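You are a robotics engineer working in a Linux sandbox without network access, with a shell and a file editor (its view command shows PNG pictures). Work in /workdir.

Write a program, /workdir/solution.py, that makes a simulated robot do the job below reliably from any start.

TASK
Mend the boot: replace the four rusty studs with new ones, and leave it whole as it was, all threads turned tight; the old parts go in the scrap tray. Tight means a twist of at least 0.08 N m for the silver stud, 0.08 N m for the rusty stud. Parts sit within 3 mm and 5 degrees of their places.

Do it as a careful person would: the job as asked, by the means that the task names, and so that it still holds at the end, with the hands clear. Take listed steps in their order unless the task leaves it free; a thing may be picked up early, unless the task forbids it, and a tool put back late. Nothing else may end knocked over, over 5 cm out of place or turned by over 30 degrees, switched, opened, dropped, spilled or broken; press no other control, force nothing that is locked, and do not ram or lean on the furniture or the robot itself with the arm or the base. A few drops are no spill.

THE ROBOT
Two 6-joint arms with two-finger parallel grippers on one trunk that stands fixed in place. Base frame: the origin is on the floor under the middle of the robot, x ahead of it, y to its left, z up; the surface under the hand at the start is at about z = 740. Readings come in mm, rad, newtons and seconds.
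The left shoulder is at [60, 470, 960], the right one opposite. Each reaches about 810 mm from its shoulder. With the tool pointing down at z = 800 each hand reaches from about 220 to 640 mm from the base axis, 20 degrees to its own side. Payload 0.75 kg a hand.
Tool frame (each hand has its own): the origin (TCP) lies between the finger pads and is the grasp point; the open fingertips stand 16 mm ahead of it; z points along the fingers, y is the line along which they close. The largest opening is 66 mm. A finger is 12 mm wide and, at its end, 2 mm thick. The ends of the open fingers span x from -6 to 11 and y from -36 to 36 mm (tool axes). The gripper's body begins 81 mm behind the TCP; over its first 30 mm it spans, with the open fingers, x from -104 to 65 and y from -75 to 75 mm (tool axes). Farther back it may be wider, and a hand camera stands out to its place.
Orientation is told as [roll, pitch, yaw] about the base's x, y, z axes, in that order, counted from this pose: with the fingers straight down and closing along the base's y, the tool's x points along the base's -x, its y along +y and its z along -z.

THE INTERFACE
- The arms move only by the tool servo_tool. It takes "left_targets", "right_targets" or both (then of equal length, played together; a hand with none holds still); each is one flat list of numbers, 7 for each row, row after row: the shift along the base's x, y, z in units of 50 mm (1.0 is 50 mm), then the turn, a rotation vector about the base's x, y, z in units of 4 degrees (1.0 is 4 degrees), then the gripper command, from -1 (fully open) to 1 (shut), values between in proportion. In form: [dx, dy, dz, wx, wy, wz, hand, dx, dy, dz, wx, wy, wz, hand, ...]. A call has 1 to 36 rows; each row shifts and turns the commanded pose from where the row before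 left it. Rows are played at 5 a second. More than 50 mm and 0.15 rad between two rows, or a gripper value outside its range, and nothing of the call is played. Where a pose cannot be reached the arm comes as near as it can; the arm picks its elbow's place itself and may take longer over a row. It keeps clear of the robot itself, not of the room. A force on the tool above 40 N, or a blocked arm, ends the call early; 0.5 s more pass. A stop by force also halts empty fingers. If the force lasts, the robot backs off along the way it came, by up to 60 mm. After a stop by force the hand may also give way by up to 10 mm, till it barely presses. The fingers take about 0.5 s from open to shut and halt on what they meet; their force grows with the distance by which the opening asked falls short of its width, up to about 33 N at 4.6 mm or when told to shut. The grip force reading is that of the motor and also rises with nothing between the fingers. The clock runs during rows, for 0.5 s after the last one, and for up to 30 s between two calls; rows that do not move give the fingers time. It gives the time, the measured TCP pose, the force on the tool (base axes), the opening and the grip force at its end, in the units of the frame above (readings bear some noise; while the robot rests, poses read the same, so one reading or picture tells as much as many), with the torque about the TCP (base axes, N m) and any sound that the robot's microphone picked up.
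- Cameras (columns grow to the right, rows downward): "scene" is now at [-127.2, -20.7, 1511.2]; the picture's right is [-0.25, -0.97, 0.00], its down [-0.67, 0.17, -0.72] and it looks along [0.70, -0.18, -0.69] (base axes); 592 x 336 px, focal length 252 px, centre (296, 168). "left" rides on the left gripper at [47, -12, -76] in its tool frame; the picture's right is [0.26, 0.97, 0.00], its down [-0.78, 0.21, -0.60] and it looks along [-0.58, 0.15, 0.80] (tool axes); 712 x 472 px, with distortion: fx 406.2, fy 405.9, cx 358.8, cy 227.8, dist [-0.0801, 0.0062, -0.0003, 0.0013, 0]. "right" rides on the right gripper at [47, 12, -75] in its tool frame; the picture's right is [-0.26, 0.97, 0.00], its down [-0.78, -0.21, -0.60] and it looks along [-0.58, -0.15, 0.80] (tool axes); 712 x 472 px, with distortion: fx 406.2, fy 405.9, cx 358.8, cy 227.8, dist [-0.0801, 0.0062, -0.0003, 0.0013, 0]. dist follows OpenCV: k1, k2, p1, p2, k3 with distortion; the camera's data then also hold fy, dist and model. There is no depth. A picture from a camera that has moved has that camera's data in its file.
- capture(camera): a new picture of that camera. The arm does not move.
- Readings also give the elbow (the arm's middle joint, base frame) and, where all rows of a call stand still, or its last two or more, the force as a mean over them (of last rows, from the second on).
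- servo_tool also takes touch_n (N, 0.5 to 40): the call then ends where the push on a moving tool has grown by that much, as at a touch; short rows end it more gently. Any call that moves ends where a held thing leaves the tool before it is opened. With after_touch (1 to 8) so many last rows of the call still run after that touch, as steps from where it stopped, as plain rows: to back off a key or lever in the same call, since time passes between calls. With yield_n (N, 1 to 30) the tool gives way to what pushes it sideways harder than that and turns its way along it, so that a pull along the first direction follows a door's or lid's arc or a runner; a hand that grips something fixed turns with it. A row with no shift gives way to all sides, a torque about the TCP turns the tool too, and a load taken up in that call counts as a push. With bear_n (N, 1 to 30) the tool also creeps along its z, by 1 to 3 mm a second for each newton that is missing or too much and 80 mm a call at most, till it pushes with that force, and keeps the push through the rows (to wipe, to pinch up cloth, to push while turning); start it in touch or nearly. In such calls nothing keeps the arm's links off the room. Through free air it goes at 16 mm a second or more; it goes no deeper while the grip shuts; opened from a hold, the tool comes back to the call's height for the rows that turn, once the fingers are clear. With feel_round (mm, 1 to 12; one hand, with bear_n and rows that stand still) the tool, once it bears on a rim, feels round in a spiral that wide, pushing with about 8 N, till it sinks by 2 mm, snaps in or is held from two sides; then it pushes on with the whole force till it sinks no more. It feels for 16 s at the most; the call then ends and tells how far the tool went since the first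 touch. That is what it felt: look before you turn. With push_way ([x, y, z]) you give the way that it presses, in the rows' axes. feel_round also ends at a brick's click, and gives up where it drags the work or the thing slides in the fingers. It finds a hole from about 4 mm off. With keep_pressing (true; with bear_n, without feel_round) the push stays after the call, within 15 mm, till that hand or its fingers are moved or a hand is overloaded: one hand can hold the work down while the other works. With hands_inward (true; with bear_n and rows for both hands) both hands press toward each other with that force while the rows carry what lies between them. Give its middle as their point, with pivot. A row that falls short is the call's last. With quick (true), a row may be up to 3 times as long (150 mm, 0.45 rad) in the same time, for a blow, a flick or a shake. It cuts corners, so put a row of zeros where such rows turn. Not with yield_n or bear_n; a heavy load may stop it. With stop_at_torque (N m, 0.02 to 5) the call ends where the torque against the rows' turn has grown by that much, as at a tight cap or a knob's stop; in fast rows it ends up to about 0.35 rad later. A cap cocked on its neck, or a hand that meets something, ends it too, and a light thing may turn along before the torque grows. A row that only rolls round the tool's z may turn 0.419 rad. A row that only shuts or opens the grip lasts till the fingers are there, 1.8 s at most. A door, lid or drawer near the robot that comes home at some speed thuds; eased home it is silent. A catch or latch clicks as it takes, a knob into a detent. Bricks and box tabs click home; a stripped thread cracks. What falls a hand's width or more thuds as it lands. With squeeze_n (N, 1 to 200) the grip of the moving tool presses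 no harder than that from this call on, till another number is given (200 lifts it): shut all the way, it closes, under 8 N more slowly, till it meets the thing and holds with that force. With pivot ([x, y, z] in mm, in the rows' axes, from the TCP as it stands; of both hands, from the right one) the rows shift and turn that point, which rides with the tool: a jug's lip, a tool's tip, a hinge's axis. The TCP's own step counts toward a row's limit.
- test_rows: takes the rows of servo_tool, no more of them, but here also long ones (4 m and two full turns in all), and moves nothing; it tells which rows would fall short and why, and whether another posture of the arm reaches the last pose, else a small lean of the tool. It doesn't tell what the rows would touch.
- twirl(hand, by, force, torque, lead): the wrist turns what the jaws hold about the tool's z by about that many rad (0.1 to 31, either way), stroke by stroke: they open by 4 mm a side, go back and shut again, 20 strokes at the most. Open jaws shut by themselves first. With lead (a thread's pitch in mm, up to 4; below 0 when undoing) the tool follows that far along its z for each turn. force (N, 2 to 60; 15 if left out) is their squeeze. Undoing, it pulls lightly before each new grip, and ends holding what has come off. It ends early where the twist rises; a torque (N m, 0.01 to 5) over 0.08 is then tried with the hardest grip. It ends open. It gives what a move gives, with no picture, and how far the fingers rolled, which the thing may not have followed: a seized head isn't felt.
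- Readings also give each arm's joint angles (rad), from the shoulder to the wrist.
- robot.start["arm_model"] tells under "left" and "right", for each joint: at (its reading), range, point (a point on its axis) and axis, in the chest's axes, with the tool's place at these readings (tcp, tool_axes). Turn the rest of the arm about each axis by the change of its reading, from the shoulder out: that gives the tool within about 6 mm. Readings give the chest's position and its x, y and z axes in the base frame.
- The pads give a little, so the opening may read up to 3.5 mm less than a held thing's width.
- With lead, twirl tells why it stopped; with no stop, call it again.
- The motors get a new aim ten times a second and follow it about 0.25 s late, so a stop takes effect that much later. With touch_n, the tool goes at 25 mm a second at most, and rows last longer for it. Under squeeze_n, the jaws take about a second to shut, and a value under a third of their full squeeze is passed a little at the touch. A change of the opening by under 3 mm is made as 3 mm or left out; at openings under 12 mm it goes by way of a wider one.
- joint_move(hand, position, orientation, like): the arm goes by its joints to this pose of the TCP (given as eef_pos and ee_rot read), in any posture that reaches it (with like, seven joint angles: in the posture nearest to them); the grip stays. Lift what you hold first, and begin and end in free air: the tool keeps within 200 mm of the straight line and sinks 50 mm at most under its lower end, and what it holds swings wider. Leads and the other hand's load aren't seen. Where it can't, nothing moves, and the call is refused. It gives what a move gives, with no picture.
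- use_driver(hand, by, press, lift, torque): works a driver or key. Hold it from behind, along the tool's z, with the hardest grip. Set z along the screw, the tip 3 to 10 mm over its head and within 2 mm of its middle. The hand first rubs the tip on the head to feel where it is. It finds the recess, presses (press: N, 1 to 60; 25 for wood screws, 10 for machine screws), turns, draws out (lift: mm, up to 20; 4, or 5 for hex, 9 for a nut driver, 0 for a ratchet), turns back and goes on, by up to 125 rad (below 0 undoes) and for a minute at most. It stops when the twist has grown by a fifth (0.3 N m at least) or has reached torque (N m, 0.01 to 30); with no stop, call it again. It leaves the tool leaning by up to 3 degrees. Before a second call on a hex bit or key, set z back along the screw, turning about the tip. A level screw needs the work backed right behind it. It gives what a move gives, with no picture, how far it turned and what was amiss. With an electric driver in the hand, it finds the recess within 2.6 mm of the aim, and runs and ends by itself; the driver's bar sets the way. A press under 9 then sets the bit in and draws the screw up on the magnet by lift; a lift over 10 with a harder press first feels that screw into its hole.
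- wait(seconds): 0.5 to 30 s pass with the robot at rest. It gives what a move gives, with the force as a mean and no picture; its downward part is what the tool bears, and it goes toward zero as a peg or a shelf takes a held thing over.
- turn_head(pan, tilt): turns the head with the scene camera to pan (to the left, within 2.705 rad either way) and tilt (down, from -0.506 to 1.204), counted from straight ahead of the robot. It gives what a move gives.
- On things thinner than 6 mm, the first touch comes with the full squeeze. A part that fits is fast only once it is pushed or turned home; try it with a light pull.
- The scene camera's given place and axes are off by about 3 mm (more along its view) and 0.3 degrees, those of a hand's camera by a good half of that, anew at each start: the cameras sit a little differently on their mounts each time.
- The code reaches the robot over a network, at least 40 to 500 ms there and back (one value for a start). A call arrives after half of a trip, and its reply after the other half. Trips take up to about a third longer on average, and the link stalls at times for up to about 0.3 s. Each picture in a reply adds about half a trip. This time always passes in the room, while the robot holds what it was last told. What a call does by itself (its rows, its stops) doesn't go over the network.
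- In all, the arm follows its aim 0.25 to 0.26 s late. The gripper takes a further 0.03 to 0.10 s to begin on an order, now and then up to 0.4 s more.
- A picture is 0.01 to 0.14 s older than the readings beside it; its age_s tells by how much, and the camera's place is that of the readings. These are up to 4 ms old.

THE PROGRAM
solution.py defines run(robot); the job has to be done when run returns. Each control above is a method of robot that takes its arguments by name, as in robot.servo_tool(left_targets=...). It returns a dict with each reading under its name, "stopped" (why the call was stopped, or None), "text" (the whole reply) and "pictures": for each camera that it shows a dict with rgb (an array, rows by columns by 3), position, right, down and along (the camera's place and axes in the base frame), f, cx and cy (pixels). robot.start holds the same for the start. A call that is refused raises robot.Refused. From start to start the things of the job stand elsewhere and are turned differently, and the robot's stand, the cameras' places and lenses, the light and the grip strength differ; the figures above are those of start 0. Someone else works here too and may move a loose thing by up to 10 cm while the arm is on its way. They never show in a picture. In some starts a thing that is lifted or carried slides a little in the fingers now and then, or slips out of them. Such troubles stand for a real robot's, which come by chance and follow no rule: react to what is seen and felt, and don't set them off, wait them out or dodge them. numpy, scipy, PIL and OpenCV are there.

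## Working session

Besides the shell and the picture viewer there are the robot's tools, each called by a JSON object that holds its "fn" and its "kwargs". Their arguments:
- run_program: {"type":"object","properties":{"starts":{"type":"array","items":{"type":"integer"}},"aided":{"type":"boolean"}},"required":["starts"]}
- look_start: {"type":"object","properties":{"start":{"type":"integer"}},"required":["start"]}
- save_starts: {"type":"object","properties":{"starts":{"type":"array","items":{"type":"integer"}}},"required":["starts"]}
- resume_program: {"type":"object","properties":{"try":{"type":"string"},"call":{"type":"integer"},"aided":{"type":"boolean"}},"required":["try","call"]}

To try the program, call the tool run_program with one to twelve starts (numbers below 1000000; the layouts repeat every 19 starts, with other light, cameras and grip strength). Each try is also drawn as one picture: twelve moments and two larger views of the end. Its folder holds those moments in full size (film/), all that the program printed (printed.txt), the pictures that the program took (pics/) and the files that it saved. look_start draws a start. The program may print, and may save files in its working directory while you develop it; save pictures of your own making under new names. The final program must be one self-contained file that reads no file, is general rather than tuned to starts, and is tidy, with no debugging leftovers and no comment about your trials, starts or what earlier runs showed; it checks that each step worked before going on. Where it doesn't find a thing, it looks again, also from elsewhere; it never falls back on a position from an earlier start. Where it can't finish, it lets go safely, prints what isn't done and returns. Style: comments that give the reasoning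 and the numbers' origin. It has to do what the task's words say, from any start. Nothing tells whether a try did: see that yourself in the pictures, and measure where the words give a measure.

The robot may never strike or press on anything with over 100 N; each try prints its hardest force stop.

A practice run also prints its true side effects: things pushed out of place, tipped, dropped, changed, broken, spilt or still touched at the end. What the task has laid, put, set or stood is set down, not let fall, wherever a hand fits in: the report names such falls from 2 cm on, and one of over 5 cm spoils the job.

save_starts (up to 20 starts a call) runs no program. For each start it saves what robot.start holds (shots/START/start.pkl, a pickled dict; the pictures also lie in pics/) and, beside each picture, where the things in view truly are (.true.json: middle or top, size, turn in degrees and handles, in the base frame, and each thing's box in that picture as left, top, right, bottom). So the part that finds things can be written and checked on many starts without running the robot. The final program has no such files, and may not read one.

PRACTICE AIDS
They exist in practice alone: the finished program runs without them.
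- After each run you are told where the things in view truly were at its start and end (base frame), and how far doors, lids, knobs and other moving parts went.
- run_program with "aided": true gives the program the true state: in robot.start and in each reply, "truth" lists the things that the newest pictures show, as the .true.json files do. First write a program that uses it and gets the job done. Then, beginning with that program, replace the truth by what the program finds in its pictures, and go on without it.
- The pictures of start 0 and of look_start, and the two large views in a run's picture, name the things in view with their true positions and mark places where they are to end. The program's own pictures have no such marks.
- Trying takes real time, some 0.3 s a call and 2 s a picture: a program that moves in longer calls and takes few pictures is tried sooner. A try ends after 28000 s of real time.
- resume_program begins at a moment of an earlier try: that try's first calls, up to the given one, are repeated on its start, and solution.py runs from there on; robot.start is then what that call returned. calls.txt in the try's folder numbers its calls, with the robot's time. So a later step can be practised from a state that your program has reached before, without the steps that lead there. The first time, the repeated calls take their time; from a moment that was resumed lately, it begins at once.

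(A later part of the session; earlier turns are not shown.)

{"fn": "run_program", "kwargs": {"starts": [2001,2002,2003,2004,2005,2006,2007,2008,2009,2010,2011,2012]}}

```text
start 2001: the program ran to its end; ended at 1953 s after 928 calls; force stops 0; side effects: none; picture: runs/035_start2001/film.png
truly, at the start (base frame, mm): football boot middle [494.0, -272.0, 803.0], turned -143.0 degrees; silver stud middle [521.0, 72.0, 749.0], turned -3.0 degrees; silver stud middle [413.0, 175.0, 749.0], turned -119.0 degrees; silver stud middle [463.0, -260.0, 871.0], turned -143.0 degrees; silver stud middle [461.0, 253.0, 750.0], turned -100.0 degrees; silver stud middle [558.0, 127.0, 762.0], turned -95.0 degrees; silver stud middle [458.0, -335.0, 871.0], turned -143.0 degrees; rusty stud middle [552.0, -201.0, 871.0], turned -143.0 degrees; rusty stud middle [579.0, -237.0, 871.0], turned -143.0 degrees; rusty stud middle [496.0, -305.0, 871.0], turned -143.0 degrees; rusty stud middle [423.0, -289.0, 871.0], turned -143.0 degrees; scrap top [517.0, -6.0, 744.0], turned -90.0 degrees; scrap tray middle [517.0, -6.0, 755.0], turned -90.0 degrees; green stud block middle [528.0, 157.0, 749.0], turned -95.0 degrees
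truly, at the end (base frame, mm): football boot middle [492.0, -274.0, 803.0], turned -145.0 degrees; silver stud middle [578.0, -241.0, 871.0], turned 179.0 degrees; silver stud middle [461.0, -261.0, 871.0], turned -144.0 degrees; silver stud middle [421.0, -289.0, 871.0], turned 94.0 degrees; rusty stud middle [495.0, 15.0, 753.0], turned -74.0 degrees; rusty stud middle [508.0, -18.0, 753.0], turned 103.0 degrees; rusty stud middle [537.0, -14.0, 753.0], turned -58.0 degrees; rusty stud middle [523.0, 29.0, 753.0], turned -49.0 degrees; scrap top [515.0, -7.0, 744.0], turned -89.0 degrees; green stud block middle [529.0, 157.0, 749.0], turned -95.0 degrees
Looking again: a stud is no longer where it was seen.
New studs tight: 4, not tight: 0; empty seats: 0; rusty studs in the tray: 4, on the boot: 0, elsewhere: 0.

start 2002: the program ran to its end; ended at 1895 s after 1011 calls; force stops 0; side effects: none; picture: runs/035_start2002/film.png
truly, at the start (base frame, mm): football boot middle [527.0, -189.0, 803.0], turned 142.0 degrees; silver stud middle [470.0, 304.0, 750.0], turned -122.0 degrees; silver stud middle [650.0, 302.0, 758.0], turned 115.0 degrees; silver stud middle [530.0, -156.0, 871.0], turned 142.0 degrees; silver stud middle [473.0, 198.0, 750.0], turned -83.0 degrees; silver stud middle [686.0, 225.0, 750.0], turned -21.0 degrees; rusty stud middle [612.0, -225.0, 871.0], turned 142.0 degrees; rusty stud middle [584.0, -261.0, 871.0], turned 142.0 degrees; rusty stud middle [496.0, -200.0, 871.0], turned 142.0 degrees; scrap top [531.0, 87.0, 744.0], turned 76.0 degrees; scrap tray middle [531.0, 87.0, 755.0], turned 76.0 degrees
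truly, at the end (base frame, mm): football boot middle [528.0, -196.0, 803.0], turned 139.0 degrees; rusty stud middle [508.0, 74.0, 754.0], turned 101.0 degrees; rusty stud middle [570.0, 64.0, 753.0], turned 104.0 degrees; rusty stud middle [514.0, 119.0, 753.0], turned -45.0 degrees; rusty stud middle [529.0, 88.0, 753.0], turned 74.0 degrees; scrap top [532.0, 89.0, 744.0], turned 76.0 degrees; green stud block middle [585.0, 260.0, 749.0], turned -90.0 degrees
New studs tight: 4, not tight: 0; empty seats: 0; rusty studs in the tray: 4, on the boot: 0, elsewhere: 0.

start 2003: the program ran to its end; ended at 1540 s after 900 calls; force stops 0; side effects: none; picture: runs/035_start2003/film.png
truly, at the start (base frame, mm): football boot middle [474.0, -282.0, 803.0], turned 180.0 degrees; silver stud middle [659.0, 64.0, 749.0], turned 116.0 degrees; silver stud middle [662.0, 165.0, 749.0], turned -95.0 degrees; silver stud middle [457.0, -254.0, 871.0], turned 180.0 degrees; silver stud middle [571.0, 29.0, 750.0], turned 133.0 degrees; silver stud middle [409.0, 112.0, 749.0], turned -139.0 degrees; silver stud middle [408.0, -310.0, 871.0], turned 180.0 degrees; rusty stud middle [564.0, -259.0, 871.0], turned 180.0 degrees; rusty stud middle [563.0, -305.0, 871.0], turned 180.0 degrees; rusty stud middle [456.0, -310.0, 871.0], turned 180.0 degrees; rusty stud middle [408.0, -252.0, 871.0], turned 180.0 degrees; scrap top [571.0, -71.0, 744.0], turned 114.0 degrees; green stud block middle [535.0, 110.0, 749.0], turned -90.0 degrees; scrap tray middle [571.0, -71.0, 755.0], turned 114.0 degrees
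truly, at the end (base frame, mm): football boot middle [477.0, -282.0, 803.0], turned 179.0 degrees; silver stud middle [411.0, -251.0, 871.0], turned 70.0 degrees; silver stud middle [567.0, -262.0, 871.0], turned 123.0 degrees; silver stud middle [410.0, -309.0, 871.0], turned 179.0 degrees; scrap top [573.0, -67.0, 744.0], turned 113.0 degrees
New studs tight: 4, not tight: 0; empty seats: 0; rusty studs in the tray: 4, on the boot: 0, elsewhere: 0.

start 2004: the program ran to its end; ended at 1756 s after 981 calls; force stops 0; side effects: none; picture: runs/035_start2004/film.png
truly, at the start (base frame, mm): football boot middle [560.0, -325.0, 803.0], turned -109.0 degrees; silver stud middle [530.0, 220.0, 757.0], turned 84.0 degrees; silver stud middle [570.0, 272.0, 749.0], turned 166.0 degrees; silver stud middle [528.0, -332.0, 871.0], turned -109.0 degrees; silver stud middle [647.0, 208.0, 750.0], turned -64.0 degrees; silver stud middle [480.0, 135.0, 758.0], turned -148.0 degrees; silver stud middle [565.0, -397.0, 871.0], turned -109.0 degrees; rusty stud middle [568.0, -233.0, 871.0], turned -109.0 degrees; rusty stud middle [612.0, -248.0, 871.0], turned -109.0 degrees; rusty stud middle [581.0, -351.0, 871.0], turned -109.0 degrees; rusty stud middle [511.0, -378.0, 871.0], turned -109.0 degrees; scrap top [543.0, -59.0, 744.0], turned 149.0 degrees; scrap tray middle [543.0, -59.0, 755.0], turned 149.0 degrees; green stud block middle [535.0, 160.0, 749.0], turned -90.0 degrees
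truly, at the end (base frame, mm): football boot middle [557.0, -319.0, 803.0], turned -106.0 degrees; silver stud middle [579.0, -344.0, 871.0], turned -102.0 degrees; silver stud middle [560.0, -227.0, 871.0], turned -178.0 degrees; silver stud middle [511.0, -374.0, 871.0], turned 108.0 degrees; silver stud middle [566.0, -390.0, 871.0], turned -106.0 degrees; scrap top [547.0, -55.0, 744.0], turned 149.0 degrees
New studs tight: 4, not tight: 0; empty seats: 0; rusty studs in the tray: 4, on the boot: 0, elsewhere: 0.

start 2005: the program ran to its end; ended at 1530 s after 780 calls; force stops 0; side effects: none; picture: runs/035_start2005/film.png
truly, at the start (base frame, mm): football boot middle [355.0, -230.0, 803.0], turned 173.0 degrees; silver stud middle [586.0, 219.0, 758.0], turned -42.0 degrees; silver stud middle [477.0, 198.0, 758.0], turned -21.0 degrees; silver stud middle [341.0, -200.0, 871.0], turned 173.0 degrees; silver stud middle [612.0, 164.0, 757.0], turned 170.0 degrees; silver stud middle [589.0, 93.0, 758.0], turned 59.0 degrees; silver stud middle [286.0, -251.0, 871.0], turned 173.0 degrees; rusty stud middle [447.0, -218.0, 871.0], turned 173.0 degrees; rusty stud middle [441.0, -263.0, 871.0], turned 173.0 degrees; rusty stud middle [334.0, -256.0, 871.0], turned 173.0 degrees; rusty stud middle [293.0, -194.0, 871.0], turned 173.0 degrees; scrap top [554.0, -53.0, 744.0], turned 85.0 degrees; green stud block middle [549.0, 152.0, 749.0], turned -86.0 degrees; scrap tray middle [554.0, -53.0, 755.0], turned 85.0 degrees
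truly, at the end (base frame, mm): football boot middle [353.0, -230.0, 803.0], turned 174.0 degrees; silver stud middle [444.0, -217.0, 871.0], turned -53.0 degrees; silver stud middle [290.0, -194.0, 871.0], turned -180.0 degrees; silver stud middle [338.0, -200.0, 871.0], turned 174.0 degrees; silver stud middle [332.0, -256.0, 871.0], turned 74.0 degrees; silver stud middle [439.0, -263.0, 871.0], turned 35.0 degrees; silver stud middle [284.0, -251.0, 871.0], turned 174.0 degrees; scrap top [552.0, -55.0, 744.0], turned 86.0 degrees
New studs tight: 4, not tight: 0; empty seats: 0; rusty studs in the tray: 4, on the boot: 0, elsewhere: 0.

start 2006: the program ran to its end; ended at 1630 s after 917 calls; force stops 0; side effects: none; picture: runs/035_start2006/film.png
truly, at the start (base frame, mm): football boot middle [533.0, -334.0, 803.0], turned -170.0 degrees; silver stud middle [511.0, -11.0, 749.0], turned -129.0 degrees; silver stud middle [569.0, 48.0, 758.0], turned -177.0 degrees; silver stud middle [636.0, 167.0, 750.0], turned 106.0 degrees; silver stud middle [473.0, -374.0, 871.0], turned -170.0 degrees; rusty stud middle [625.0, -342.0, 871.0], turned -170.0 degrees; rusty stud middle [520.0, -365.0, 871.0], turned -170.0 degrees; rusty stud middle [463.0, -317.0, 871.0], turned -170.0 degrees; scrap top [564.0, -134.0, 744.0], turned -60.0 degrees; green stud block middle [535.0, 110.0, 749.0], turned -90.0 degrees; scrap tray middle [564.0, -134.0, 755.0], turned -60.0 degrees
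truly, at the end (base frame, mm): football boot middle [530.0, -335.0, 803.0], turned -171.0 degrees; silver stud middle [517.0, -366.0, 871.0], turned 18.0 degrees; silver stud middle [460.0, -317.0, 871.0], turned 117.0 degrees; silver stud middle [622.0, -343.0, 871.0], turned -132.0 degrees; silver stud middle [469.0, -375.0, 871.0], turned -170.0 degrees; rusty stud middle [531.0, -127.0, 753.0], turned -113.0 degrees; scrap top [565.0, -134.0, 744.0], turned -61.0 degrees
New studs tight: 4, not tight: 0; empty seats: 0; rusty studs in the tray: 4, on the boot: 0, elsewhere: 0.

start 2007: the program ran to its end; ended at 1481 s after 859 calls; force stops 0; side effects: none; picture: runs/035_start2007/film.png
truly, at the start (base frame, mm): football boot middle [486.0, -314.0, 803.0], turned -171.0 degrees; silver stud middle [464.0, -289.0, 871.0], turned -171.0 degrees; silver stud middle [424.0, -353.0, 871.0], turned -171.0 degrees; rusty stud middle [577.0, -323.0, 871.0], turned -171.0 degrees; rusty stud middle [472.0, -344.0, 871.0], turned -171.0 degrees; rusty stud middle [416.0, -295.0, 871.0], turned -171.0 degrees; scrap top [531.0, -92.0, 744.0], turned 42.0 degrees
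truly, at the end (base frame, mm): football boot middle [493.0, -313.0, 803.0], turned -172.0 degrees; silver stud middle [424.0, -293.0, 871.0], turned 169.0 degrees; silver stud middle [431.0, -351.0, 871.0], turned -172.0 degrees; rusty stud middle [537.0, -99.0, 753.0], turned 91.0 degrees; rusty stud middle [508.0, -89.0, 753.0], turned -138.0 degrees; rusty stud middle [541.0, -61.0, 753.0], turned 70.0 degrees; rusty stud middle [568.0, -90.0, 753.0], turned 103.0 degrees; scrap top [536.0, -89.0, 744.0], turned 42.0 degrees
New studs tight: 4, not tight: 0; empty seats: 0; rusty studs in the tray: 4, on the boot: 0, elsewhere: 0.

start 2008: the program ran to its end; ended at 1901 s after 973 calls; force stops 0; side effects: none; picture: runs/035_start2008/film.png
truly, at the start (base frame, mm): football boot middle [454.0, -190.0, 803.0], turned -164.0 degrees; silver stud middle [465.0, 233.0, 758.0], turned 7.0 degrees; silver stud middle [429.0, -168.0, 871.0], turned -164.0 degrees; silver stud middle [649.0, 249.0, 749.0], turned -84.0 degrees; silver stud middle [566.0, 193.0, 762.0], turned -85.0 degrees; silver stud middle [398.0, -237.0, 871.0], turned -164.0 degrees; rusty stud middle [533.0, -143.0, 871.0], turned -164.0 degrees; rusty stud middle [546.0, -187.0, 871.0], turned -164.0 degrees; rusty stud middle [444.0, -222.0, 871.0], turned -164.0 degrees; rusty stud middle [382.0, -181.0, 871.0], turned -164.0 degrees; scrap top [603.0, 35.0, 744.0], turned -109.0 degrees; green stud block middle [532.0, 217.0, 749.0], turned -85.0 degrees; scrap tray middle [603.0, 35.0, 755.0], turned -109.0 degrees
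truly, at the end (base frame, mm): football boot middle [451.0, -193.0, 803.0], turned -165.0 degrees; rusty stud middle [565.0, 23.0, 753.0], turned 178.0 degrees; rusty stud middle [586.0, 62.0, 754.0], turned 36.0 degrees; rusty stud middle [563.0, 74.0, 753.0], turned -122.0 degrees; rusty stud middle [538.0, 50.0, 754.0], turned -88.0 degrees; scrap top [588.0, 39.0, 744.0], turned -111.0 degrees; green stud block middle [532.0, 217.0, 749.0], turned -85.0 degrees
New studs tight: 4, not tight: 0; empty seats: 0; rusty studs in the tray: 4, on the boot: 0, elsewhere: 0.

start 2009: the program ran to its end; ended at 1925 s after 1028 calls; force stops 0; side effects: none; picture: runs/035_start2009/film.png
truly, at the start (base frame, mm): football boot middle [562.0, -241.0, 803.0], turned 123.0 degrees; silver stud middle [658.0, 231.0, 750.0], turned -99.0 degrees; silver stud middle [496.0, 100.0, 749.0], turned 174.0 degrees; silver stud middle [479.0, 255.0, 758.0], turned 86.0 degrees; silver stud middle [624.0, 200.0, 750.0], turned -51.0 degrees; scrap top [518.0, -6.0, 744.0], turned -89.0 degrees; scrap tray middle [518.0, -6.0, 755.0], turned -89.0 degrees; green stud block middle [537.0, 209.0, 749.0], turned -96.0 degrees
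truly, at the end (base frame, mm): football boot middle [557.0, -249.0, 803.0], turned 122.0 degrees; silver stud middle [571.0, -219.0, 871.0], turned 122.0 degrees; rusty stud middle [514.0, -11.0, 753.0], turned -95.0 degrees; rusty stud middle [498.0, 15.0, 753.0], turned -136.0 degrees; rusty stud middle [469.0, -28.0, 754.0], turned 141.0 degrees; rusty stud middle [540.0, 16.0, 753.0], turned 10.0 degrees; scrap top [519.0, -4.0, 744.0], turned -89.0 degrees; green stud block middle [537.0, 209.0, 749.0], turned -96.0 degrees
Looking again: the missing rusty stud lies in the tray after all.
New studs tight: 4, not tight: 0; empty seats: 0; rusty studs in the tray: 4, on the boot: 0, elsewhere: 0.

start 2010: the program ran to its end; ended at 2352 s after 1234 calls; force stops 1, the hardest at 40 N; side effects: none; picture: runs/035_start2010/film.png
truly, at the start (base frame, mm): football boot middle [588.0, -245.0, 803.0], turned 168.0 degrees; silver stud middle [442.0, 226.0, 749.0], turned -79.0 degrees; silver stud middle [632.0, 264.0, 750.0], turned -98.0 degrees; silver stud middle [507.0, 103.0, 750.0], turned 106.0 degrees; silver stud middle [544.0, 275.0, 758.0], turned 91.0 degrees; silver stud middle [518.0, -260.0, 871.0], turned 168.0 degrees; rusty stud middle [671.0, -285.0, 871.0], turned 168.0 degrees; rusty stud middle [529.0, -203.0, 871.0], turned 168.0 degrees; scrap top [470.0, 15.0, 744.0], turned -62.0 degrees; scrap tray middle [470.0, 15.0, 755.0], turned -62.0 degrees; green stud block middle [539.0, 211.0, 749.0], turned -81.0 degrees
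truly, at the end (base frame, mm): football boot middle [583.0, -257.0, 803.0], turned 162.0 degrees; silver stud middle [661.0, -307.0, 871.0], turned -14.0 degrees; silver stud middle [575.0, -224.0, 871.0], turned 162.0 degrees; rusty stud middle [466.0, 1.0, 753.0], turned 137.0 degrees; rusty stud middle [517.0, 9.0, 754.0], turned 78.0 degrees; rusty stud middle [492.0, 51.0, 753.0], turned -73.0 degrees; rusty stud middle [465.0, 25.0, 753.0], turned -18.0 degrees; scrap top [471.0, 14.0, 744.0], turned -62.0 degrees; green stud block middle [539.0, 211.0, 749.0], turned -81.0 degrees
Looking again: stopped in row 8 (right hand): the force on the tool passed its limit at 40 N (the readings are from after the stop); the commanded pose is now the measured one.
New studs tight: 4, not tight: 0; empty seats: 0; rusty studs in the tray: 4, on the boot: 0, elsewhere: 0.

start 2011: the program ran to its end; ended at 2394 s after 1185 calls; force stops 0; side effects: none; picture: runs/035_start2011/film.png
truly, at the start (base frame, mm): football boot middle [600.0, -252.0, 803.0], turned -152.0 degrees; silver stud middle [455.0, 105.0, 750.0], turned 120.0 degrees; silver stud middle [448.0, 253.0, 749.0], turned 16.0 degrees; silver stud middle [571.0, -235.0, 871.0], turned -152.0 degrees; silver stud middle [515.0, 103.0, 750.0], turned -112.0 degrees; silver stud middle [555.0, -308.0, 871.0], turned -152.0 degrees; rusty stud middle [668.0, -190.0, 871.0], turned -152.0 degrees; rusty stud middle [690.0, -231.0, 871.0], turned -152.0 degrees; rusty stud middle [597.0, -285.0, 871.0], turned -152.0 degrees; rusty stud middle [528.0, -257.0, 871.0], turned -152.0 degrees; scrap top [571.0, 16.0, 744.0], turned -94.0 degrees; scrap tray middle [571.0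, 16.0, 755.0], turned -94.0 degrees; green stud block middle [527.0, 212.0, 749.0], turned -91.0 degrees
truly, at the end (base frame, mm): football boot middle [601.0, -262.0, 803.0], turned -159.0 degrees; silver stud middle [574.0, -243.0, 871.0], turned -159.0 degrees; rusty stud middle [549.0, 34.0, 753.0], turned -157.0 degrees; rusty stud middle [566.0, 9.0, 753.0], turned -161.0 degrees; rusty stud middle [545.0, -1.0, 753.0], turned -155.0 degrees; rusty stud middle [603.0, 2.0, 753.0], turned 153.0 degrees; scrap top [569.0, 17.0, 744.0], turned -94.0 degrees; green stud block middle [527.0, 212.0, 749.0], turned -91.0 degrees
New studs tight: 4, not tight: 0; empty seats: 0; rusty studs in the tray: 4, on the boot: 0, elsewhere: 0.

start 2012: the program ran to its end; ended at 2099 s after 1141 calls; force stops 0; side effects: none; picture: runs/035_start2012/film.png
truly, at the start (base frame, mm): football boot middle [580.0, -276.0, 803.0], turned -161.0 degrees; silver stud middle [586.0, 214.0, 758.0], turned 180.0 degrees; silver stud middle [542.0, 224.0, 750.0], turned -142.0 degrees; silver stud middle [554.0, -255.0, 871.0], turned -161.0 degrees; silver stud middle [583.0, 87.0, 758.0], turned -83.0 degrees; silver stud middle [485.0, 174.0, 758.0], turned 40.0 degrees; silver stud middle [526.0, -325.0, 871.0], turned -161.0 degrees; rusty stud middle [657.0, -225.0, 871.0], turned -161.0 degrees; rusty stud middle [672.0, -269.0, 871.0], turned -161.0 degrees; rusty stud middle [572.0, -308.0, 871.0], turned -161.0 degrees; rusty stud middle [508.0, -270.0, 871.0], turned -161.0 degrees; scrap top [595.0, -39.0, 744.0], turned -26.0 degrees; green stud block middle [541.0, 149.0, 749.0], turned -89.0 degrees; scrap tray middle [595.0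, -39.0, 755.0], turned -26.0 degrees
truly, at the end (base frame, mm): football boot middle [576.0, -282.0, 803.0], turned -165.0 degrees; silver stud middle [504.0, -271.0, 871.0], turned 28.0 degrees; rusty stud middle [591.0, -39.0, 753.0], turned 168.0 degrees; rusty stud middle [571.0, -48.0, 753.0], turned 125.0 degrees; rusty stud middle [615.0, -21.0, 753.0], turned -45.0 degrees; scrap top [596.0, -38.0, 744.0], turned -26.0 degrees
New studs tight: 4, not tight: 0; empty seats: 0; rusty studs in the tray: 4, on the boot: 0, elsewhere: 0.
```

```bash
cd /workdir; cmp solution.py final_035.py && echo same; cat ends.py; python ends.py 035; ls -la v/ | tail -5
```

```text
same
import glob,sys,cv2,numpy as np
T=[]
for d in sorted(glob.glob('runs/%s_*'%sys.argv[1])):
    F=sorted(glob.glob(d+'/pics/*.png'),key=lambda f:int(f.split('/')[-1].split('_')[0]))
    a=cv2.imread(F[-1])[28:428,158:558][::-1,::-1];a=(255*(a/255.)**.7).astype(np.uint8)
    def red(im): r,g=im[...,2].astype(int),im[...,1];return (r>1.5*g+6).sum()
    b=max([cv2.imread(f)[28:428,158:558][::-1,::-1] for f in F[-4:-1]],key=red)
    t=np.hstack([cv2.resize(a,(300,300),interpolation=cv2.INTER_AREA),np.vstack([cv2.resize(b,(200,200),interpolation=cv2.INTER_AREA),np.zeros((100,200,3),np.uint8)])]);cv2.putText(t,d[14:],(310,250),0,.8,(0,255,255),2);T.append(t)
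cv2.imwrite('v/a.png',np.vstack([np.hstack(T[i:i+3]) for i in range(0,12,3)]))
-rw-r--r--  1 agent agent     765 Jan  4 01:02 o2.txt
-rw-r--r--  1 agent agent 3703030 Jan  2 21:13 right0.png
-rw-r--r--  1 agent agent 4171718 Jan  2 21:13 right1.png
-rw-r--r--  1 agent agent 2414546 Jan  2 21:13 scene0.png
-rw-r--r--  1 agent agent 2678708 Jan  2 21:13 scene1.png
```

View /workdir/v/a.png

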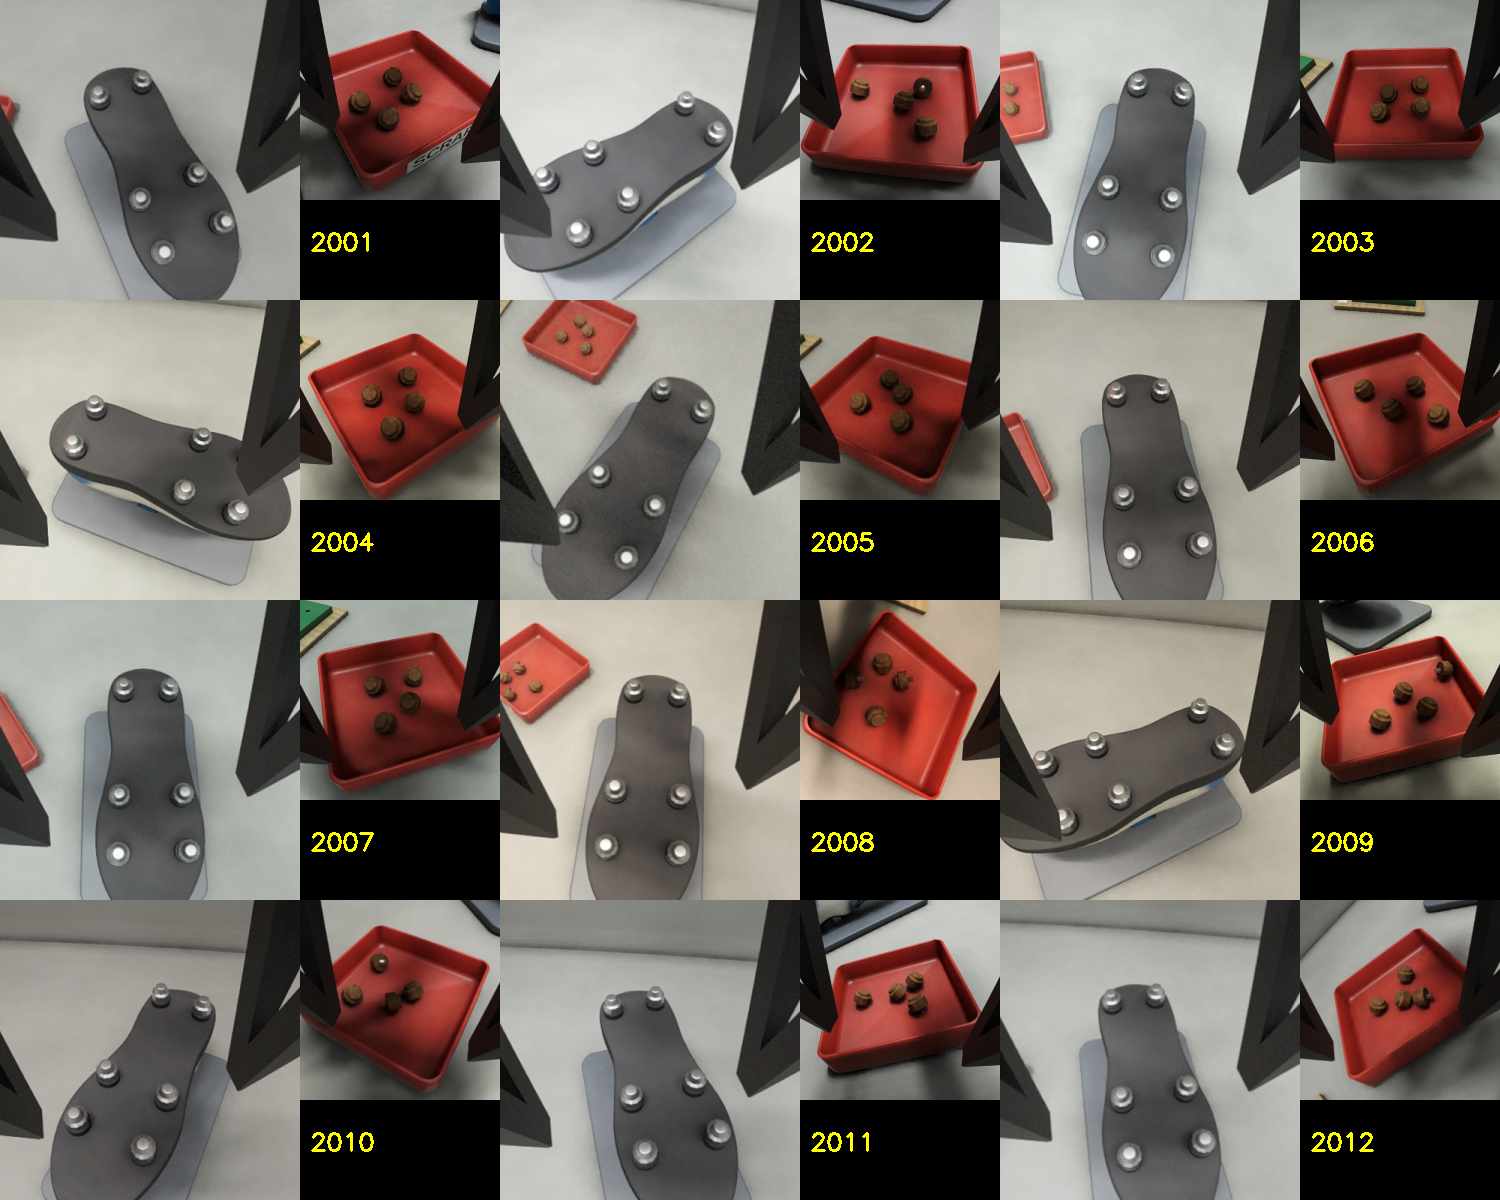

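{"fn": "run_program", "kwargs": {"starts": [2013,2014,2015,2016,2017,2018,2019,2028,2029,2030,2036,2048]}}

```text
start 2013: the program ran to its end; ended at 1893 s after 1040 calls; force stops 0; side effects: none; picture: runs/036_start2013/film.png
truly, at the start (base frame, mm): football boot middle [593.0, -303.0, 803.0], turned 136.0 degrees; silver stud middle [615.0, 141.0, 749.0], turned 62.0 degrees; silver stud middle [413.0, 198.0, 749.0], turned 55.0 degrees; silver stud middle [600.0, -271.0, 871.0], turned 136.0 degrees; silver stud middle [510.0, 271.0, 750.0], turned 178.0 degrees; silver stud middle [642.0, 246.0, 750.0], turned -2.0 degrees; silver stud middle [525.0, -278.0, 871.0], turned 136.0 degrees; rusty stud middle [673.0, -349.0, 871.0], turned 136.0 degrees; rusty stud middle [641.0, -382.0, 871.0], turned 136.0 degrees; rusty stud middle [561.0, -311.0, 871.0], turned 136.0 degrees; rusty stud middle [565.0, -237.0, 871.0], turned 136.0 degrees; scrap top [512.0, -52.0, 744.0], turned -58.0 degrees; scrap tray middle [512.0, -52.0, 755.0], turned -58.0 degrees; green stud block middle [535.0, 160.0, 749.0], turned -90.0 degrees
truly, at the end (base frame, mm): football boot middle [581.0, -315.0, 803.0], turned 129.0 degrees; silver stud middle [620.0, -398.0, 871.0], turned 130.0 degrees; silver stud middle [548.0, -319.0, 871.0], turned 170.0 degrees; silver stud middle [562.0, -245.0, 871.0], turned 177.0 degrees; silver stud middle [656.0, -369.0, 871.0], turned 69.0 degrees; rusty stud middle [512.0, -55.0, 753.0], turned 103.0 degrees; rusty stud middle [479.0, -37.0, 753.0], turned 10.0 degrees; rusty stud middle [544.0, -49.0, 753.0], turned -128.0 degrees; rusty stud middle [524.0, -15.0, 753.0], turned 154.0 degrees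; scrap top [513.0, -41.0, 744.0], turned -58.0 degrees
New studs tight: 4, not tight: 0; empty seats: 0; rusty studs in the tray: 4, on the boot: 0, elsewhere: 0.

start 2014: the program ran to its end; ended at 1941 s after 1041 calls; force stops 1, the hardest at 40 N; side effects: none; picture: runs/036_start2014/film.png
truly, at the start (base frame, mm): football boot middle [573.0, -343.0, 803.0], turned -172.0 degrees; silver stud middle [702.0, 125.0, 750.0], turned 106.0 degrees; silver stud middle [522.0, 102.0, 758.0], turned -76.0 degrees; silver stud middle [551.0, -318.0, 871.0], turned -172.0 degrees; silver stud middle [519.0, 201.0, 758.0], turned 7.0 degrees; silver stud middle [696.0, 189.0, 750.0], turned 131.0 degrees; silver stud middle [511.0, -381.0, 871.0], turned -172.0 degrees; rusty stud middle [658.0, -308.0, 871.0], turned -172.0 degrees; rusty stud middle [664.0, -353.0, 871.0], turned -172.0 degrees; rusty stud middle [559.0, -373.0, 871.0], turned -172.0 degrees; rusty stud middle [503.0, -323.0, 871.0], turned -172.0 degrees; scrap top [595.0, -50.0, 744.0], turned -31.0 degrees; scrap tray middle [595.0, -50.0, 755.0], turned -31.0 degrees; green stud block middle [585.0, 160.0, 749.0], turned -90.0 degrees
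truly, at the end (base frame, mm): football boot middle [569.0, -348.0, 803.0], turned -176.0 degrees; silver stud middle [660.0, -365.0, 871.0], turned -75.0 degrees; silver stud middle [553.0, -377.0, 871.0], turned -134.0 degrees; silver stud middle [501.0, -323.0, 871.0], turned 84.0 degrees; silver stud middle [505.0, -381.0, 871.0], turned -176.0 degrees; scrap top [592.0, -48.0, 744.0], turned -31.0 degrees
Looking again: stopped in row 2 (right hand): the force on the tool passed its limit at 40 N (the readings are from after the stop); the commanded pose is now the measured one.
New studs tight: 4, not tight: 0; empty seats: 0; rusty studs in the tray: 4, on the boot: 0, elsewhere: 0.

start 2015: the program ran to its end; ended at 1714 s after 838 calls; force stops 0; side effects: none; picture: runs/036_start2015/film.png
truly, at the start (base frame, mm): football boot middle [505.0, -266.0, 803.0], turned -174.0 degrees; silver stud middle [485.0, -240.0, 871.0], turned -174.0 degrees; silver stud middle [443.0, -302.0, 871.0], turned -174.0 degrees; rusty stud middle [592.0, -233.0, 871.0], turned -174.0 degrees; rusty stud middle [597.0, -279.0, 871.0], turned -174.0 degrees; rusty stud middle [491.0, -296.0, 871.0], turned -174.0 degrees; rusty stud middle [436.0, -245.0, 871.0], turned -174.0 degrees; scrap top [527.0, -72.0, 744.0], turned 17.0 degrees
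truly, at the end (base frame, mm): football boot middle [505.0, -264.0, 803.0], turned -174.0 degrees; silver stud middle [591.0, -233.0, 871.0], turned -90.0 degrees; silver stud middle [436.0, -242.0, 871.0], turned -85.0 degrees; silver stud middle [442.0, -300.0, 871.0], turned -174.0 degrees; scrap top [528.0, -62.0, 744.0], turned 16.0 degrees
New studs tight: 4, not tight: 0; empty seats: 0; rusty studs in the tray: 4, on the boot: 0, elsewhere: 0.

start 2016: the program ran to its end; ended at 1758 s after 985 calls; force stops 0; side effects: none; picture: runs/036_start2016/film.png
truly, at the start (base frame, mm): football boot middle [493.0, -245.0, 803.0], turned -151.0 degrees; silver stud middle [469.0, 101.0, 758.0], turned -170.0 degrees; silver stud middle [456.0, 149.0, 751.0], turned 76.0 degrees; silver stud middle [463.0, -230.0, 871.0], turned -151.0 degrees; silver stud middle [647.0, 200.0, 750.0], turned 123.0 degrees; silver stud middle [523.0, 66.0, 750.0], turned -95.0 degrees; silver stud middle [448.0, -303.0, 871.0], turned -151.0 degrees; rusty stud middle [582.0, -223.0, 871.0], turned -151.0 degrees; rusty stud middle [490.0, -279.0, 871.0], turned -151.0 degrees; rusty stud middle [420.0, -252.0, 871.0], turned -151.0 degrees; scrap top [532.0, -24.0, 744.0], turned -81.0 degrees; scrap tray middle [532.0, -24.0, 755.0], turned -81.0 degrees; green stud block middle [535.0, 160.0, 749.0], turned -90.0 degrees
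truly, at the end (base frame, mm): football boot middle [488.0, -248.0, 803.0], turned -152.0 degrees; silver stud middle [578.0, -226.0, 871.0], turned 61.0 degrees; silver stud middle [416.0, -254.0, 871.0], turned 6.0 degrees; silver stud middle [459.0, -232.0, 871.0], turned -152.0 degrees; silver stud middle [486.0, -281.0, 871.0], turned -68.0 degrees; silver stud middle [444.0, -305.0, 871.0], turned -152.0 degrees; rusty stud middle [510.0, -6.0, 753.0], turned -68.0 degrees; rusty stud middle [528.0, -34.0, 753.0], turned -151.0 degrees; rusty stud middle [555.0, -26.0, 753.0], turned -60.0 degrees; rusty stud middle [488.0, -56.0, 753.0], turned 108.0 degrees; scrap top [532.0, -25.0, 744.0], turned -81.0 degrees
New studs tight: 4, not tight: 0; empty seats: 0; rusty studs in the tray: 4, on the boot: 0, elsewhere: 0.

start 2017: the program ran to its end; ended at 2435 s after 1221 calls; force stops 0; side effects: none; picture: runs/036_start2017/film.png
truly, at the start (base frame, mm): football boot middle [484.0, -104.0, 803.0], turned -146.0 degrees; silver stud middle [601.0, 198.0, 749.0], turned -169.0 degrees; silver stud middle [454.0, -91.0, 871.0], turned -146.0 degrees; silver stud middle [509.0, 220.0, 749.0], turned 125.0 degrees; silver stud middle [445.0, -165.0, 871.0], turned -146.0 degrees; rusty stud middle [546.0, -36.0, 871.0], turned -146.0 degrees; rusty stud middle [571.0, -74.0, 871.0], turned -146.0 degrees; rusty stud middle [485.0, -138.0, 871.0], turned -146.0 degrees; rusty stud middle [413.0, -117.0, 871.0], turned -146.0 degrees; scrap top [605.0, 117.0, 744.0], turned -97.0 degrees; scrap tray middle [605.0, 117.0, 755.0], turned -97.0 degrees; green stud block middle [616.0, 315.0, 749.0], turned -83.0 degrees
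truly, at the end (base frame, mm): football boot middle [482.0, -112.0, 803.0], turned -148.0 degrees; rusty stud middle [596.0, 125.0, 753.0], turned 97.0 degrees; rusty stud middle [600.0, 105.0, 754.0], turned 170.0 degrees; rusty stud middle [623.0, 138.0, 754.0], turned -81.0 degrees; rusty stud middle [572.0, 146.0, 753.0], turned -133.0 degrees; scrap top [607.0, 118.0, 744.0], turned -97.0 degrees; green stud block middle [616.0, 315.0, 749.0], turned -83.0 degrees
New studs tight: 4, not tight: 0; empty seats: 0; rusty studs in the tray: 4, on the boot: 0, elsewhere: 0.

start 2018: the program ran to its end; ended at 1780 s after 937 calls; force stops 0; side effects: none; picture: runs/036_start2018/film.png
truly, at the start (base frame, mm): football boot middle [525.0, -294.0, 803.0], turned -177.0 degrees; silver stud middle [610.0, 272.0, 750.0], turned -163.0 degrees; silver stud middle [505.0, 185.0, 750.0], turned 162.0 degrees; silver stud middle [506.0, -268.0, 871.0], turned -177.0 degrees; silver stud middle [520.0, 135.0, 758.0], turned -19.0 degrees; silver stud middle [688.0, 137.0, 749.0], turned -83.0 degrees; silver stud middle [461.0, -327.0, 871.0], turned -177.0 degrees; rusty stud middle [613.0, -266.0, 871.0], turned -177.0 degrees; rusty stud middle [616.0, -312.0, 871.0], turned -177.0 degrees; rusty stud middle [509.0, -323.0, 871.0], turned -177.0 degrees; rusty stud middle [457.0, -269.0, 871.0], turned -177.0 degrees; scrap top [619.0, -75.0, 744.0], turned 6.0 degrees; green stud block middle [585.0, 160.0, 749.0], turned -90.0 degrees
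truly, at the end (base frame, mm): football boot middle [524.0, -297.0, 803.0], turned -177.0 degrees; silver stud middle [507.0, -326.0, 871.0], turned 143.0 degrees; silver stud middle [504.0, -270.0, 871.0], turned -177.0 degrees; silver stud middle [456.0, -272.0, 871.0], turned -132.0 degrees; silver stud middle [459.0, -330.0, 871.0], turned -177.0 degrees; scrap top [618.0, -74.0, 744.0], turned 7.0 degrees
New studs tight: 4, not tight: 0; empty seats: 0; rusty studs in the tray: 4, on the boot: 0, elsewhere: 0.

start 2019: the program ran to its end; ended at 1770 s after 828 calls; force stops 0; side effects: none; picture: runs/036_start2019/film.png
truly, at the start (base frame, mm): football boot middle [466.0, -225.0, 803.0], turned -133.0 degrees; silver stud middle [488.0, 161.0, 749.0], turned 109.0 degrees; silver stud middle [433.0, -219.0, 871.0], turned -133.0 degrees; silver stud middle [441.0, -293.0, 871.0], turned -133.0 degrees; rusty stud middle [510.0, -144.0, 871.0], turned -133.0 degrees; rusty stud middle [543.0, -176.0, 871.0], turned -133.0 degrees; rusty stud middle [474.0, -257.0, 871.0], turned -133.0 degrees; rusty stud middle [399.0, -254.0, 871.0], turned -133.0 degrees; scrap top [538.0, 40.0, 744.0], turned -174.0 degrees
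truly, at the end (base frame, mm): football boot middle [464.0, -224.0, 803.0], turned -133.0 degrees; silver stud middle [431.0, -218.0, 871.0], turned -133.0 degrees; silver stud middle [397.0, -253.0, 871.0], turned -112.0 degrees; rusty stud middle [500.0, 19.0, 753.0], turned 111.0 degrees; rusty stud middle [527.0, 39.0, 753.0], turned -67.0 degrees; rusty stud middle [516.0, 77.0, 753.0], turned -36.0 degrees; rusty stud middle [557.0, 26.0, 753.0], turned 164.0 degrees; scrap top [533.0, 45.0, 744.0], turned -175.0 degrees
New studs tight: 4, not tight: 0; empty seats: 0; rusty studs in the tray: 4, on the boot: 0, elsewhere: 0.

start 2028: the program ran to its end; ended at 2405 s after 1047 calls; force stops 1, the hardest at 40 N; side effects: none; picture: runs/036_start2028/film.png
truly, at the start (base frame, mm): football boot middle [562.0, -241.0, 803.0], turned 123.0 degrees; silver stud middle [658.0, 231.0, 750.0], turned -99.0 degrees; silver stud middle [496.0, 100.0, 749.0], turned 174.0 degrees; silver stud middle [575.0, -211.0, 871.0], turned 123.0 degrees; silver stud middle [479.0, 255.0, 758.0], turned 86.0 degrees; silver stud middle [624.0, 200.0, 750.0], turned -51.0 degrees; silver stud middle [501.0, -202.0, 871.0], turned 123.0 degrees; rusty stud middle [630.0, -303.0, 871.0], turned 123.0 degrees; rusty stud middle [592.0, -328.0, 871.0], turned 123.0 degrees; rusty stud middle [528.0, -242.0, 871.0], turned 123.0 degrees; rusty stud middle [549.0, -170.0, 871.0], turned 123.0 degrees; scrap top [518.0, -6.0, 744.0], turned -89.0 degrees; scrap tray middle [518.0, -6.0, 755.0], turned -89.0 degrees; green stud block middle [537.0, 209.0, 749.0], turned -96.0 degrees
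truly, at the end (base frame, mm): football boot middle [557.0, -244.0, 803.0], turned 123.0 degrees; silver stud middle [571.0, -214.0, 871.0], turned 123.0 degrees; silver stud middle [497.0, -205.0, 871.0], turned 123.0 degrees; rusty stud middle [508.0, -13.0, 753.0], turned 78.0 degrees; rusty stud middle [466.0, -41.0, 754.0], turned 12.0 degrees; rusty stud middle [497.0, 12.0, 753.0], turned -167.0 degrees; rusty stud middle [538.0, 0.0, 753.0], turned -4.0 degrees; scrap top [516.0, -5.0, 744.0], turned -90.0 degrees; green stud block middle [537.0, 209.0, 749.0], turned -96.0 degrees
Looking again: stopped in row 2 (right hand): the force on the tool passed its limit at 40 N (the readings are from after the stop); the commanded pose is now the measured one.
Looking again: the tray has been moved.
New studs tight: 4, not tight: 0; empty seats: 0; rusty studs in the tray: 4, on the boot: 0, elsewhere: 0.

start 2029: the program ran to its end; ended at 2413 s after 1091 calls; force stops 0; side effects: none; picture: runs/036_start2029/film.png
truly, at the start (base frame, mm): football boot middle [588.0, -245.0, 803.0], turned 168.0 degrees; silver stud middle [632.0, 264.0, 750.0], turned -98.0 degrees; silver stud middle [577.0, -214.0, 871.0], turned 168.0 degrees; silver stud middle [507.0, 103.0, 750.0], turned 106.0 degrees; silver stud middle [518.0, -260.0, 871.0], turned 168.0 degrees; rusty stud middle [680.0, -240.0, 871.0], turned 168.0 degrees; rusty stud middle [671.0, -285.0, 871.0], turned 168.0 degrees; rusty stud middle [565.0, -269.0, 871.0], turned 168.0 degrees; scrap top [470.0, 15.0, 744.0], turned -62.0 degrees; scrap tray middle [470.0, 15.0, 755.0], turned -62.0 degrees; green stud block middle [539.0, 211.0, 749.0], turned -81.0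 degrees
truly, at the end (base frame, mm): football boot middle [584.0, -258.0, 803.0], turned 164.0 degrees; silver stud middle [528.0, -212.0, 871.0], turned -177.0 degrees; silver stud middle [574.0, -226.0, 871.0], turned 164.0 degrees; silver stud middle [559.0, -280.0, 871.0], turned -152.0 degrees; silver stud middle [512.0, -267.0, 871.0], turned 164.0 degrees; rusty stud middle [464.0, 0.0, 753.0], turned 124.0 degrees; rusty stud middle [510.0, 14.0, 754.0], turned 107.0 degrees; rusty stud middle [475.0, 39.0, 753.0], turned -94.0 degrees; rusty stud middle [440.0, 22.0, 753.0], turned -127.0 degrees; scrap top [469.0, 13.0, 744.0], turned -61.0 degrees; green stud block middle [539.0, 211.0, 749.0], turned -81.0 degrees
New studs tight: 4, not tight: 0; empty seats: 0; rusty studs in the tray: 4, on the boot: 0, elsewhere: 0.

start 2030: the program ran to its end; ended at 2087 s after 1152 calls; force stops 0; side effects: none; picture: runs/036_start2030/film.png
truly, at the start (base frame, mm): football boot middle [600.0, -252.0, 803.0], turned -152.0 degrees; silver stud middle [455.0, 105.0, 750.0], turned 120.0 degrees; silver stud middle [448.0, 253.0, 749.0], turned 16.0 degrees; silver stud middle [571.0, -235.0, 871.0], turned -152.0 degrees; silver stud middle [515.0, 103.0, 750.0], turned -112.0 degrees; silver stud middle [501.0, 338.0, 749.0], turned 173.0 degrees; silver stud middle [555.0, -308.0, 871.0], turned -152.0 degrees; rusty stud middle [668.0, -190.0, 871.0], turned -152.0 degrees; rusty stud middle [690.0, -231.0, 871.0], turned -152.0 degrees; rusty stud middle [597.0, -285.0, 871.0], turned -152.0 degrees; rusty stud middle [528.0, -257.0, 871.0], turned -152.0 degrees; scrap top [571.0, 16.0, 744.0], turned -94.0 degrees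; scrap tray middle [571.0, 16.0, 755.0], turned -94.0 degrees; green stud block middle [527.0, 212.0, 749.0], turned -91.0 degrees
truly, at the end (base frame, mm): football boot middle [599.0, -258.0, 803.0], turned -155.0 degrees; silver stud middle [571.0, -240.0, 871.0], turned -155.0 degrees; rusty stud middle [550.0, -4.0, 753.0], turned -171.0 degrees; rusty stud middle [572.0, -5.0, 754.0], turned -101.0 degrees; rusty stud middle [553.0, 37.0, 753.0], turned 114.0 degrees; rusty stud middle [602.0, -16.0, 753.0], turned -21.0 degrees; scrap top [567.0, 17.0, 744.0], turned -94.0 degrees; green stud block middle [527.0, 212.0, 749.0], turned -91.0 degrees
New studs tight: 4, not tight: 0; empty seats: 0; rusty studs in the tray: 4, on the boot: 0, elsewhere: 0.

start 2036: the program ran to its end; ended at 2139 s after 1156 calls; force stops 0; side effects: none; picture: runs/036_start2036/film.png
truly, at the start (base frame, mm): football boot middle [484.0, -104.0, 803.0], turned -146.0 degrees; silver stud middle [601.0, 198.0, 749.0], turned -169.0 degrees; silver stud middle [454.0, -91.0, 871.0], turned -146.0 degrees; silver stud middle [509.0, 220.0, 749.0], turned 125.0 degrees; silver stud middle [445.0, -165.0, 871.0], turned -146.0 degrees; rusty stud middle [546.0, -36.0, 871.0], turned -146.0 degrees; rusty stud middle [571.0, -74.0, 871.0], turned -146.0 degrees; rusty stud middle [485.0, -138.0, 871.0], turned -146.0 degrees; rusty stud middle [413.0, -117.0, 871.0], turned -146.0 degrees; scrap top [605.0, 117.0, 744.0], turned -97.0 degrees; scrap tray middle [605.0, 117.0, 755.0], turned -97.0 degrees; green stud block middle [616.0, 315.0, 749.0], turned -83.0 degrees
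truly, at the end (base frame, mm): football boot middle [479.0, -116.0, 803.0], turned -150.0 degrees; silver stud middle [407.0, -124.0, 871.0], turned -65.0 degrees; silver stud middle [450.0, -101.0, 871.0], turned -149.0 degrees; silver stud middle [437.0, -174.0, 871.0], turned -149.0 degrees; rusty stud middle [637.0, 128.0, 754.0], turned 100.0 degrees; rusty stud middle [592.0, 121.0, 753.0], turned -83.0 degrees; rusty stud middle [625.0, 103.0, 753.0], turned -81.0 degrees; rusty stud middle [568.0, 146.0, 753.0], turned -109.0 degrees; scrap top [604.0, 116.0, 744.0], turned -97.0 degrees; green stud block middle [616.0, 315.0, 749.0], turned -83.0 degrees
Looking again: the arm fell short.
New studs tight: 4, not tight: 0; empty seats: 0; rusty studs in the tray: 4, on the boot: 0, elsewhere: 0.

start 2048: the program ran to its end; ended at 2126 s after 1108 calls; force stops 0; side effects: none; picture: runs/036_start2048/film.png
truly, at the start (base frame, mm): football boot middle [588.0, -245.0, 803.0], turned 168.0 degrees; silver stud middle [442.0, 226.0, 749.0], turned -79.0 degrees; silver stud middle [632.0, 264.0, 750.0], turned -98.0 degrees; silver stud middle [577.0, -214.0, 871.0], turned 168.0 degrees; silver stud middle [507.0, 103.0, 750.0], turned 106.0 degrees; silver stud middle [544.0, 275.0, 758.0], turned 91.0 degrees; silver stud middle [518.0, -260.0, 871.0], turned 168.0 degrees; rusty stud middle [680.0, -240.0, 871.0], turned 168.0 degrees; rusty stud middle [671.0, -285.0, 871.0], turned 168.0 degrees; rusty stud middle [565.0, -269.0, 871.0], turned 168.0 degrees; rusty stud middle [529.0, -203.0, 871.0], turned 168.0 degrees; scrap top [470.0, 15.0, 744.0], turned -62.0 degrees; scrap tray middle [470.0, 15.0, 755.0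], turned -62.0 degrees; green stud block middle [539.0, 211.0, 749.0], turned -81.0 degrees
truly, at the end (base frame, mm): football boot middle [584.0, -260.0, 803.0], turned 162.0 degrees; silver stud middle [662.0, -308.0, 871.0], turned -5.0 degrees; silver stud middle [575.0, -228.0, 871.0], turned 162.0 degrees; silver stud middle [558.0, -281.0, 871.0], turned 26.0 degrees; silver stud middle [512.0, -267.0, 871.0], turned 163.0 degrees; rusty stud middle [466.0, -4.0, 753.0], turned 127.0 degrees; rusty stud middle [516.0, 12.0, 754.0], turned -15.0 degrees; rusty stud middle [475.0, 41.0, 753.0], turned -79.0 degrees; rusty stud middle [443.0, 19.0, 753.0], turned -131.0 degrees; scrap top [471.0, 10.0, 744.0], turned -62.0 degrees; green stud block middle [539.0, 211.0, 749.0], turned -81.0 degrees
New studs tight: 4, not tight: 0; empty seats: 0; rusty studs in the tray: 4, on the boot: 0, elsewhere: 0.
```

```bash
cd /workdir; cmp solution.py final_035.py && echo same; python ends.py 036; grep -n -i -E "\bnote\(|truth|pickle|open\(['\"]|imwrite|debug|TODO|start [0-9]|trial|layout" solution.py; sed -n 1,40p solution.py; grep -n "print(" solution.py
```

```text
same
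"""Replace the four rusty studs of an upturned football boot with the four new ones.

Each arm first calibrates itself from its hand camera's pictures, since the readings are off by
more than a stud's width. Then, seat by seat: the right hand unscrews the rusty stud and sets it
down in the scrap tray; the left hand fetches a new one and lays it between the arms; the right
hand takes it tip first, starts its thread and turns it tight. The next step is always chosen
from the state last seen or felt, so the same loop also deals with slips and things that move.

Lengths are in mm, angles in rad; a pose is a 4 x 4 matrix.
"""
import contextlib
import itertools

import cv2
import numpy as np
from scipy.optimize import least_squares
from scipy.spatial.transform import Rotation

# ---------------------------------------------------------------------------- the things
TABLE = 740.0                  # from the task
SOLE = TABLE + 121.0           # heights on the boot's stand, measured in pictures
SEAT = SOLE + 10.0             # the middle of a seated stud's barrel

# Outlines as (radius, height over the barrel's middle), measured in close pictures.
STEM = [(2.5, -9.4), (2.5, -4.0)]
BOSS = [(10.5, -10.0), (10.5, -4.0)]
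BARREL = [(9.15, -4.0), (9.15, 4.0), (6.9, 5.5)]
NEW_TIP = [(4.8, 11.6)]
WORN_TIP = [(6.3, 7.8)]
SOCKET = [(10.0, -4.0), (4.4, -4.0), (2.55, -4.0)]     # the boss's top, its brass insert and the hole


class Trouble(Exception):
    """The job cannot go on."""


class Mishap(Exception):
    """A step did not work; after a fresh look it may."""


1731:                print(f"Looking again: {error}.")
1757:        print(f"Not finished: {trouble}.")
1759:    print(job.report())
```

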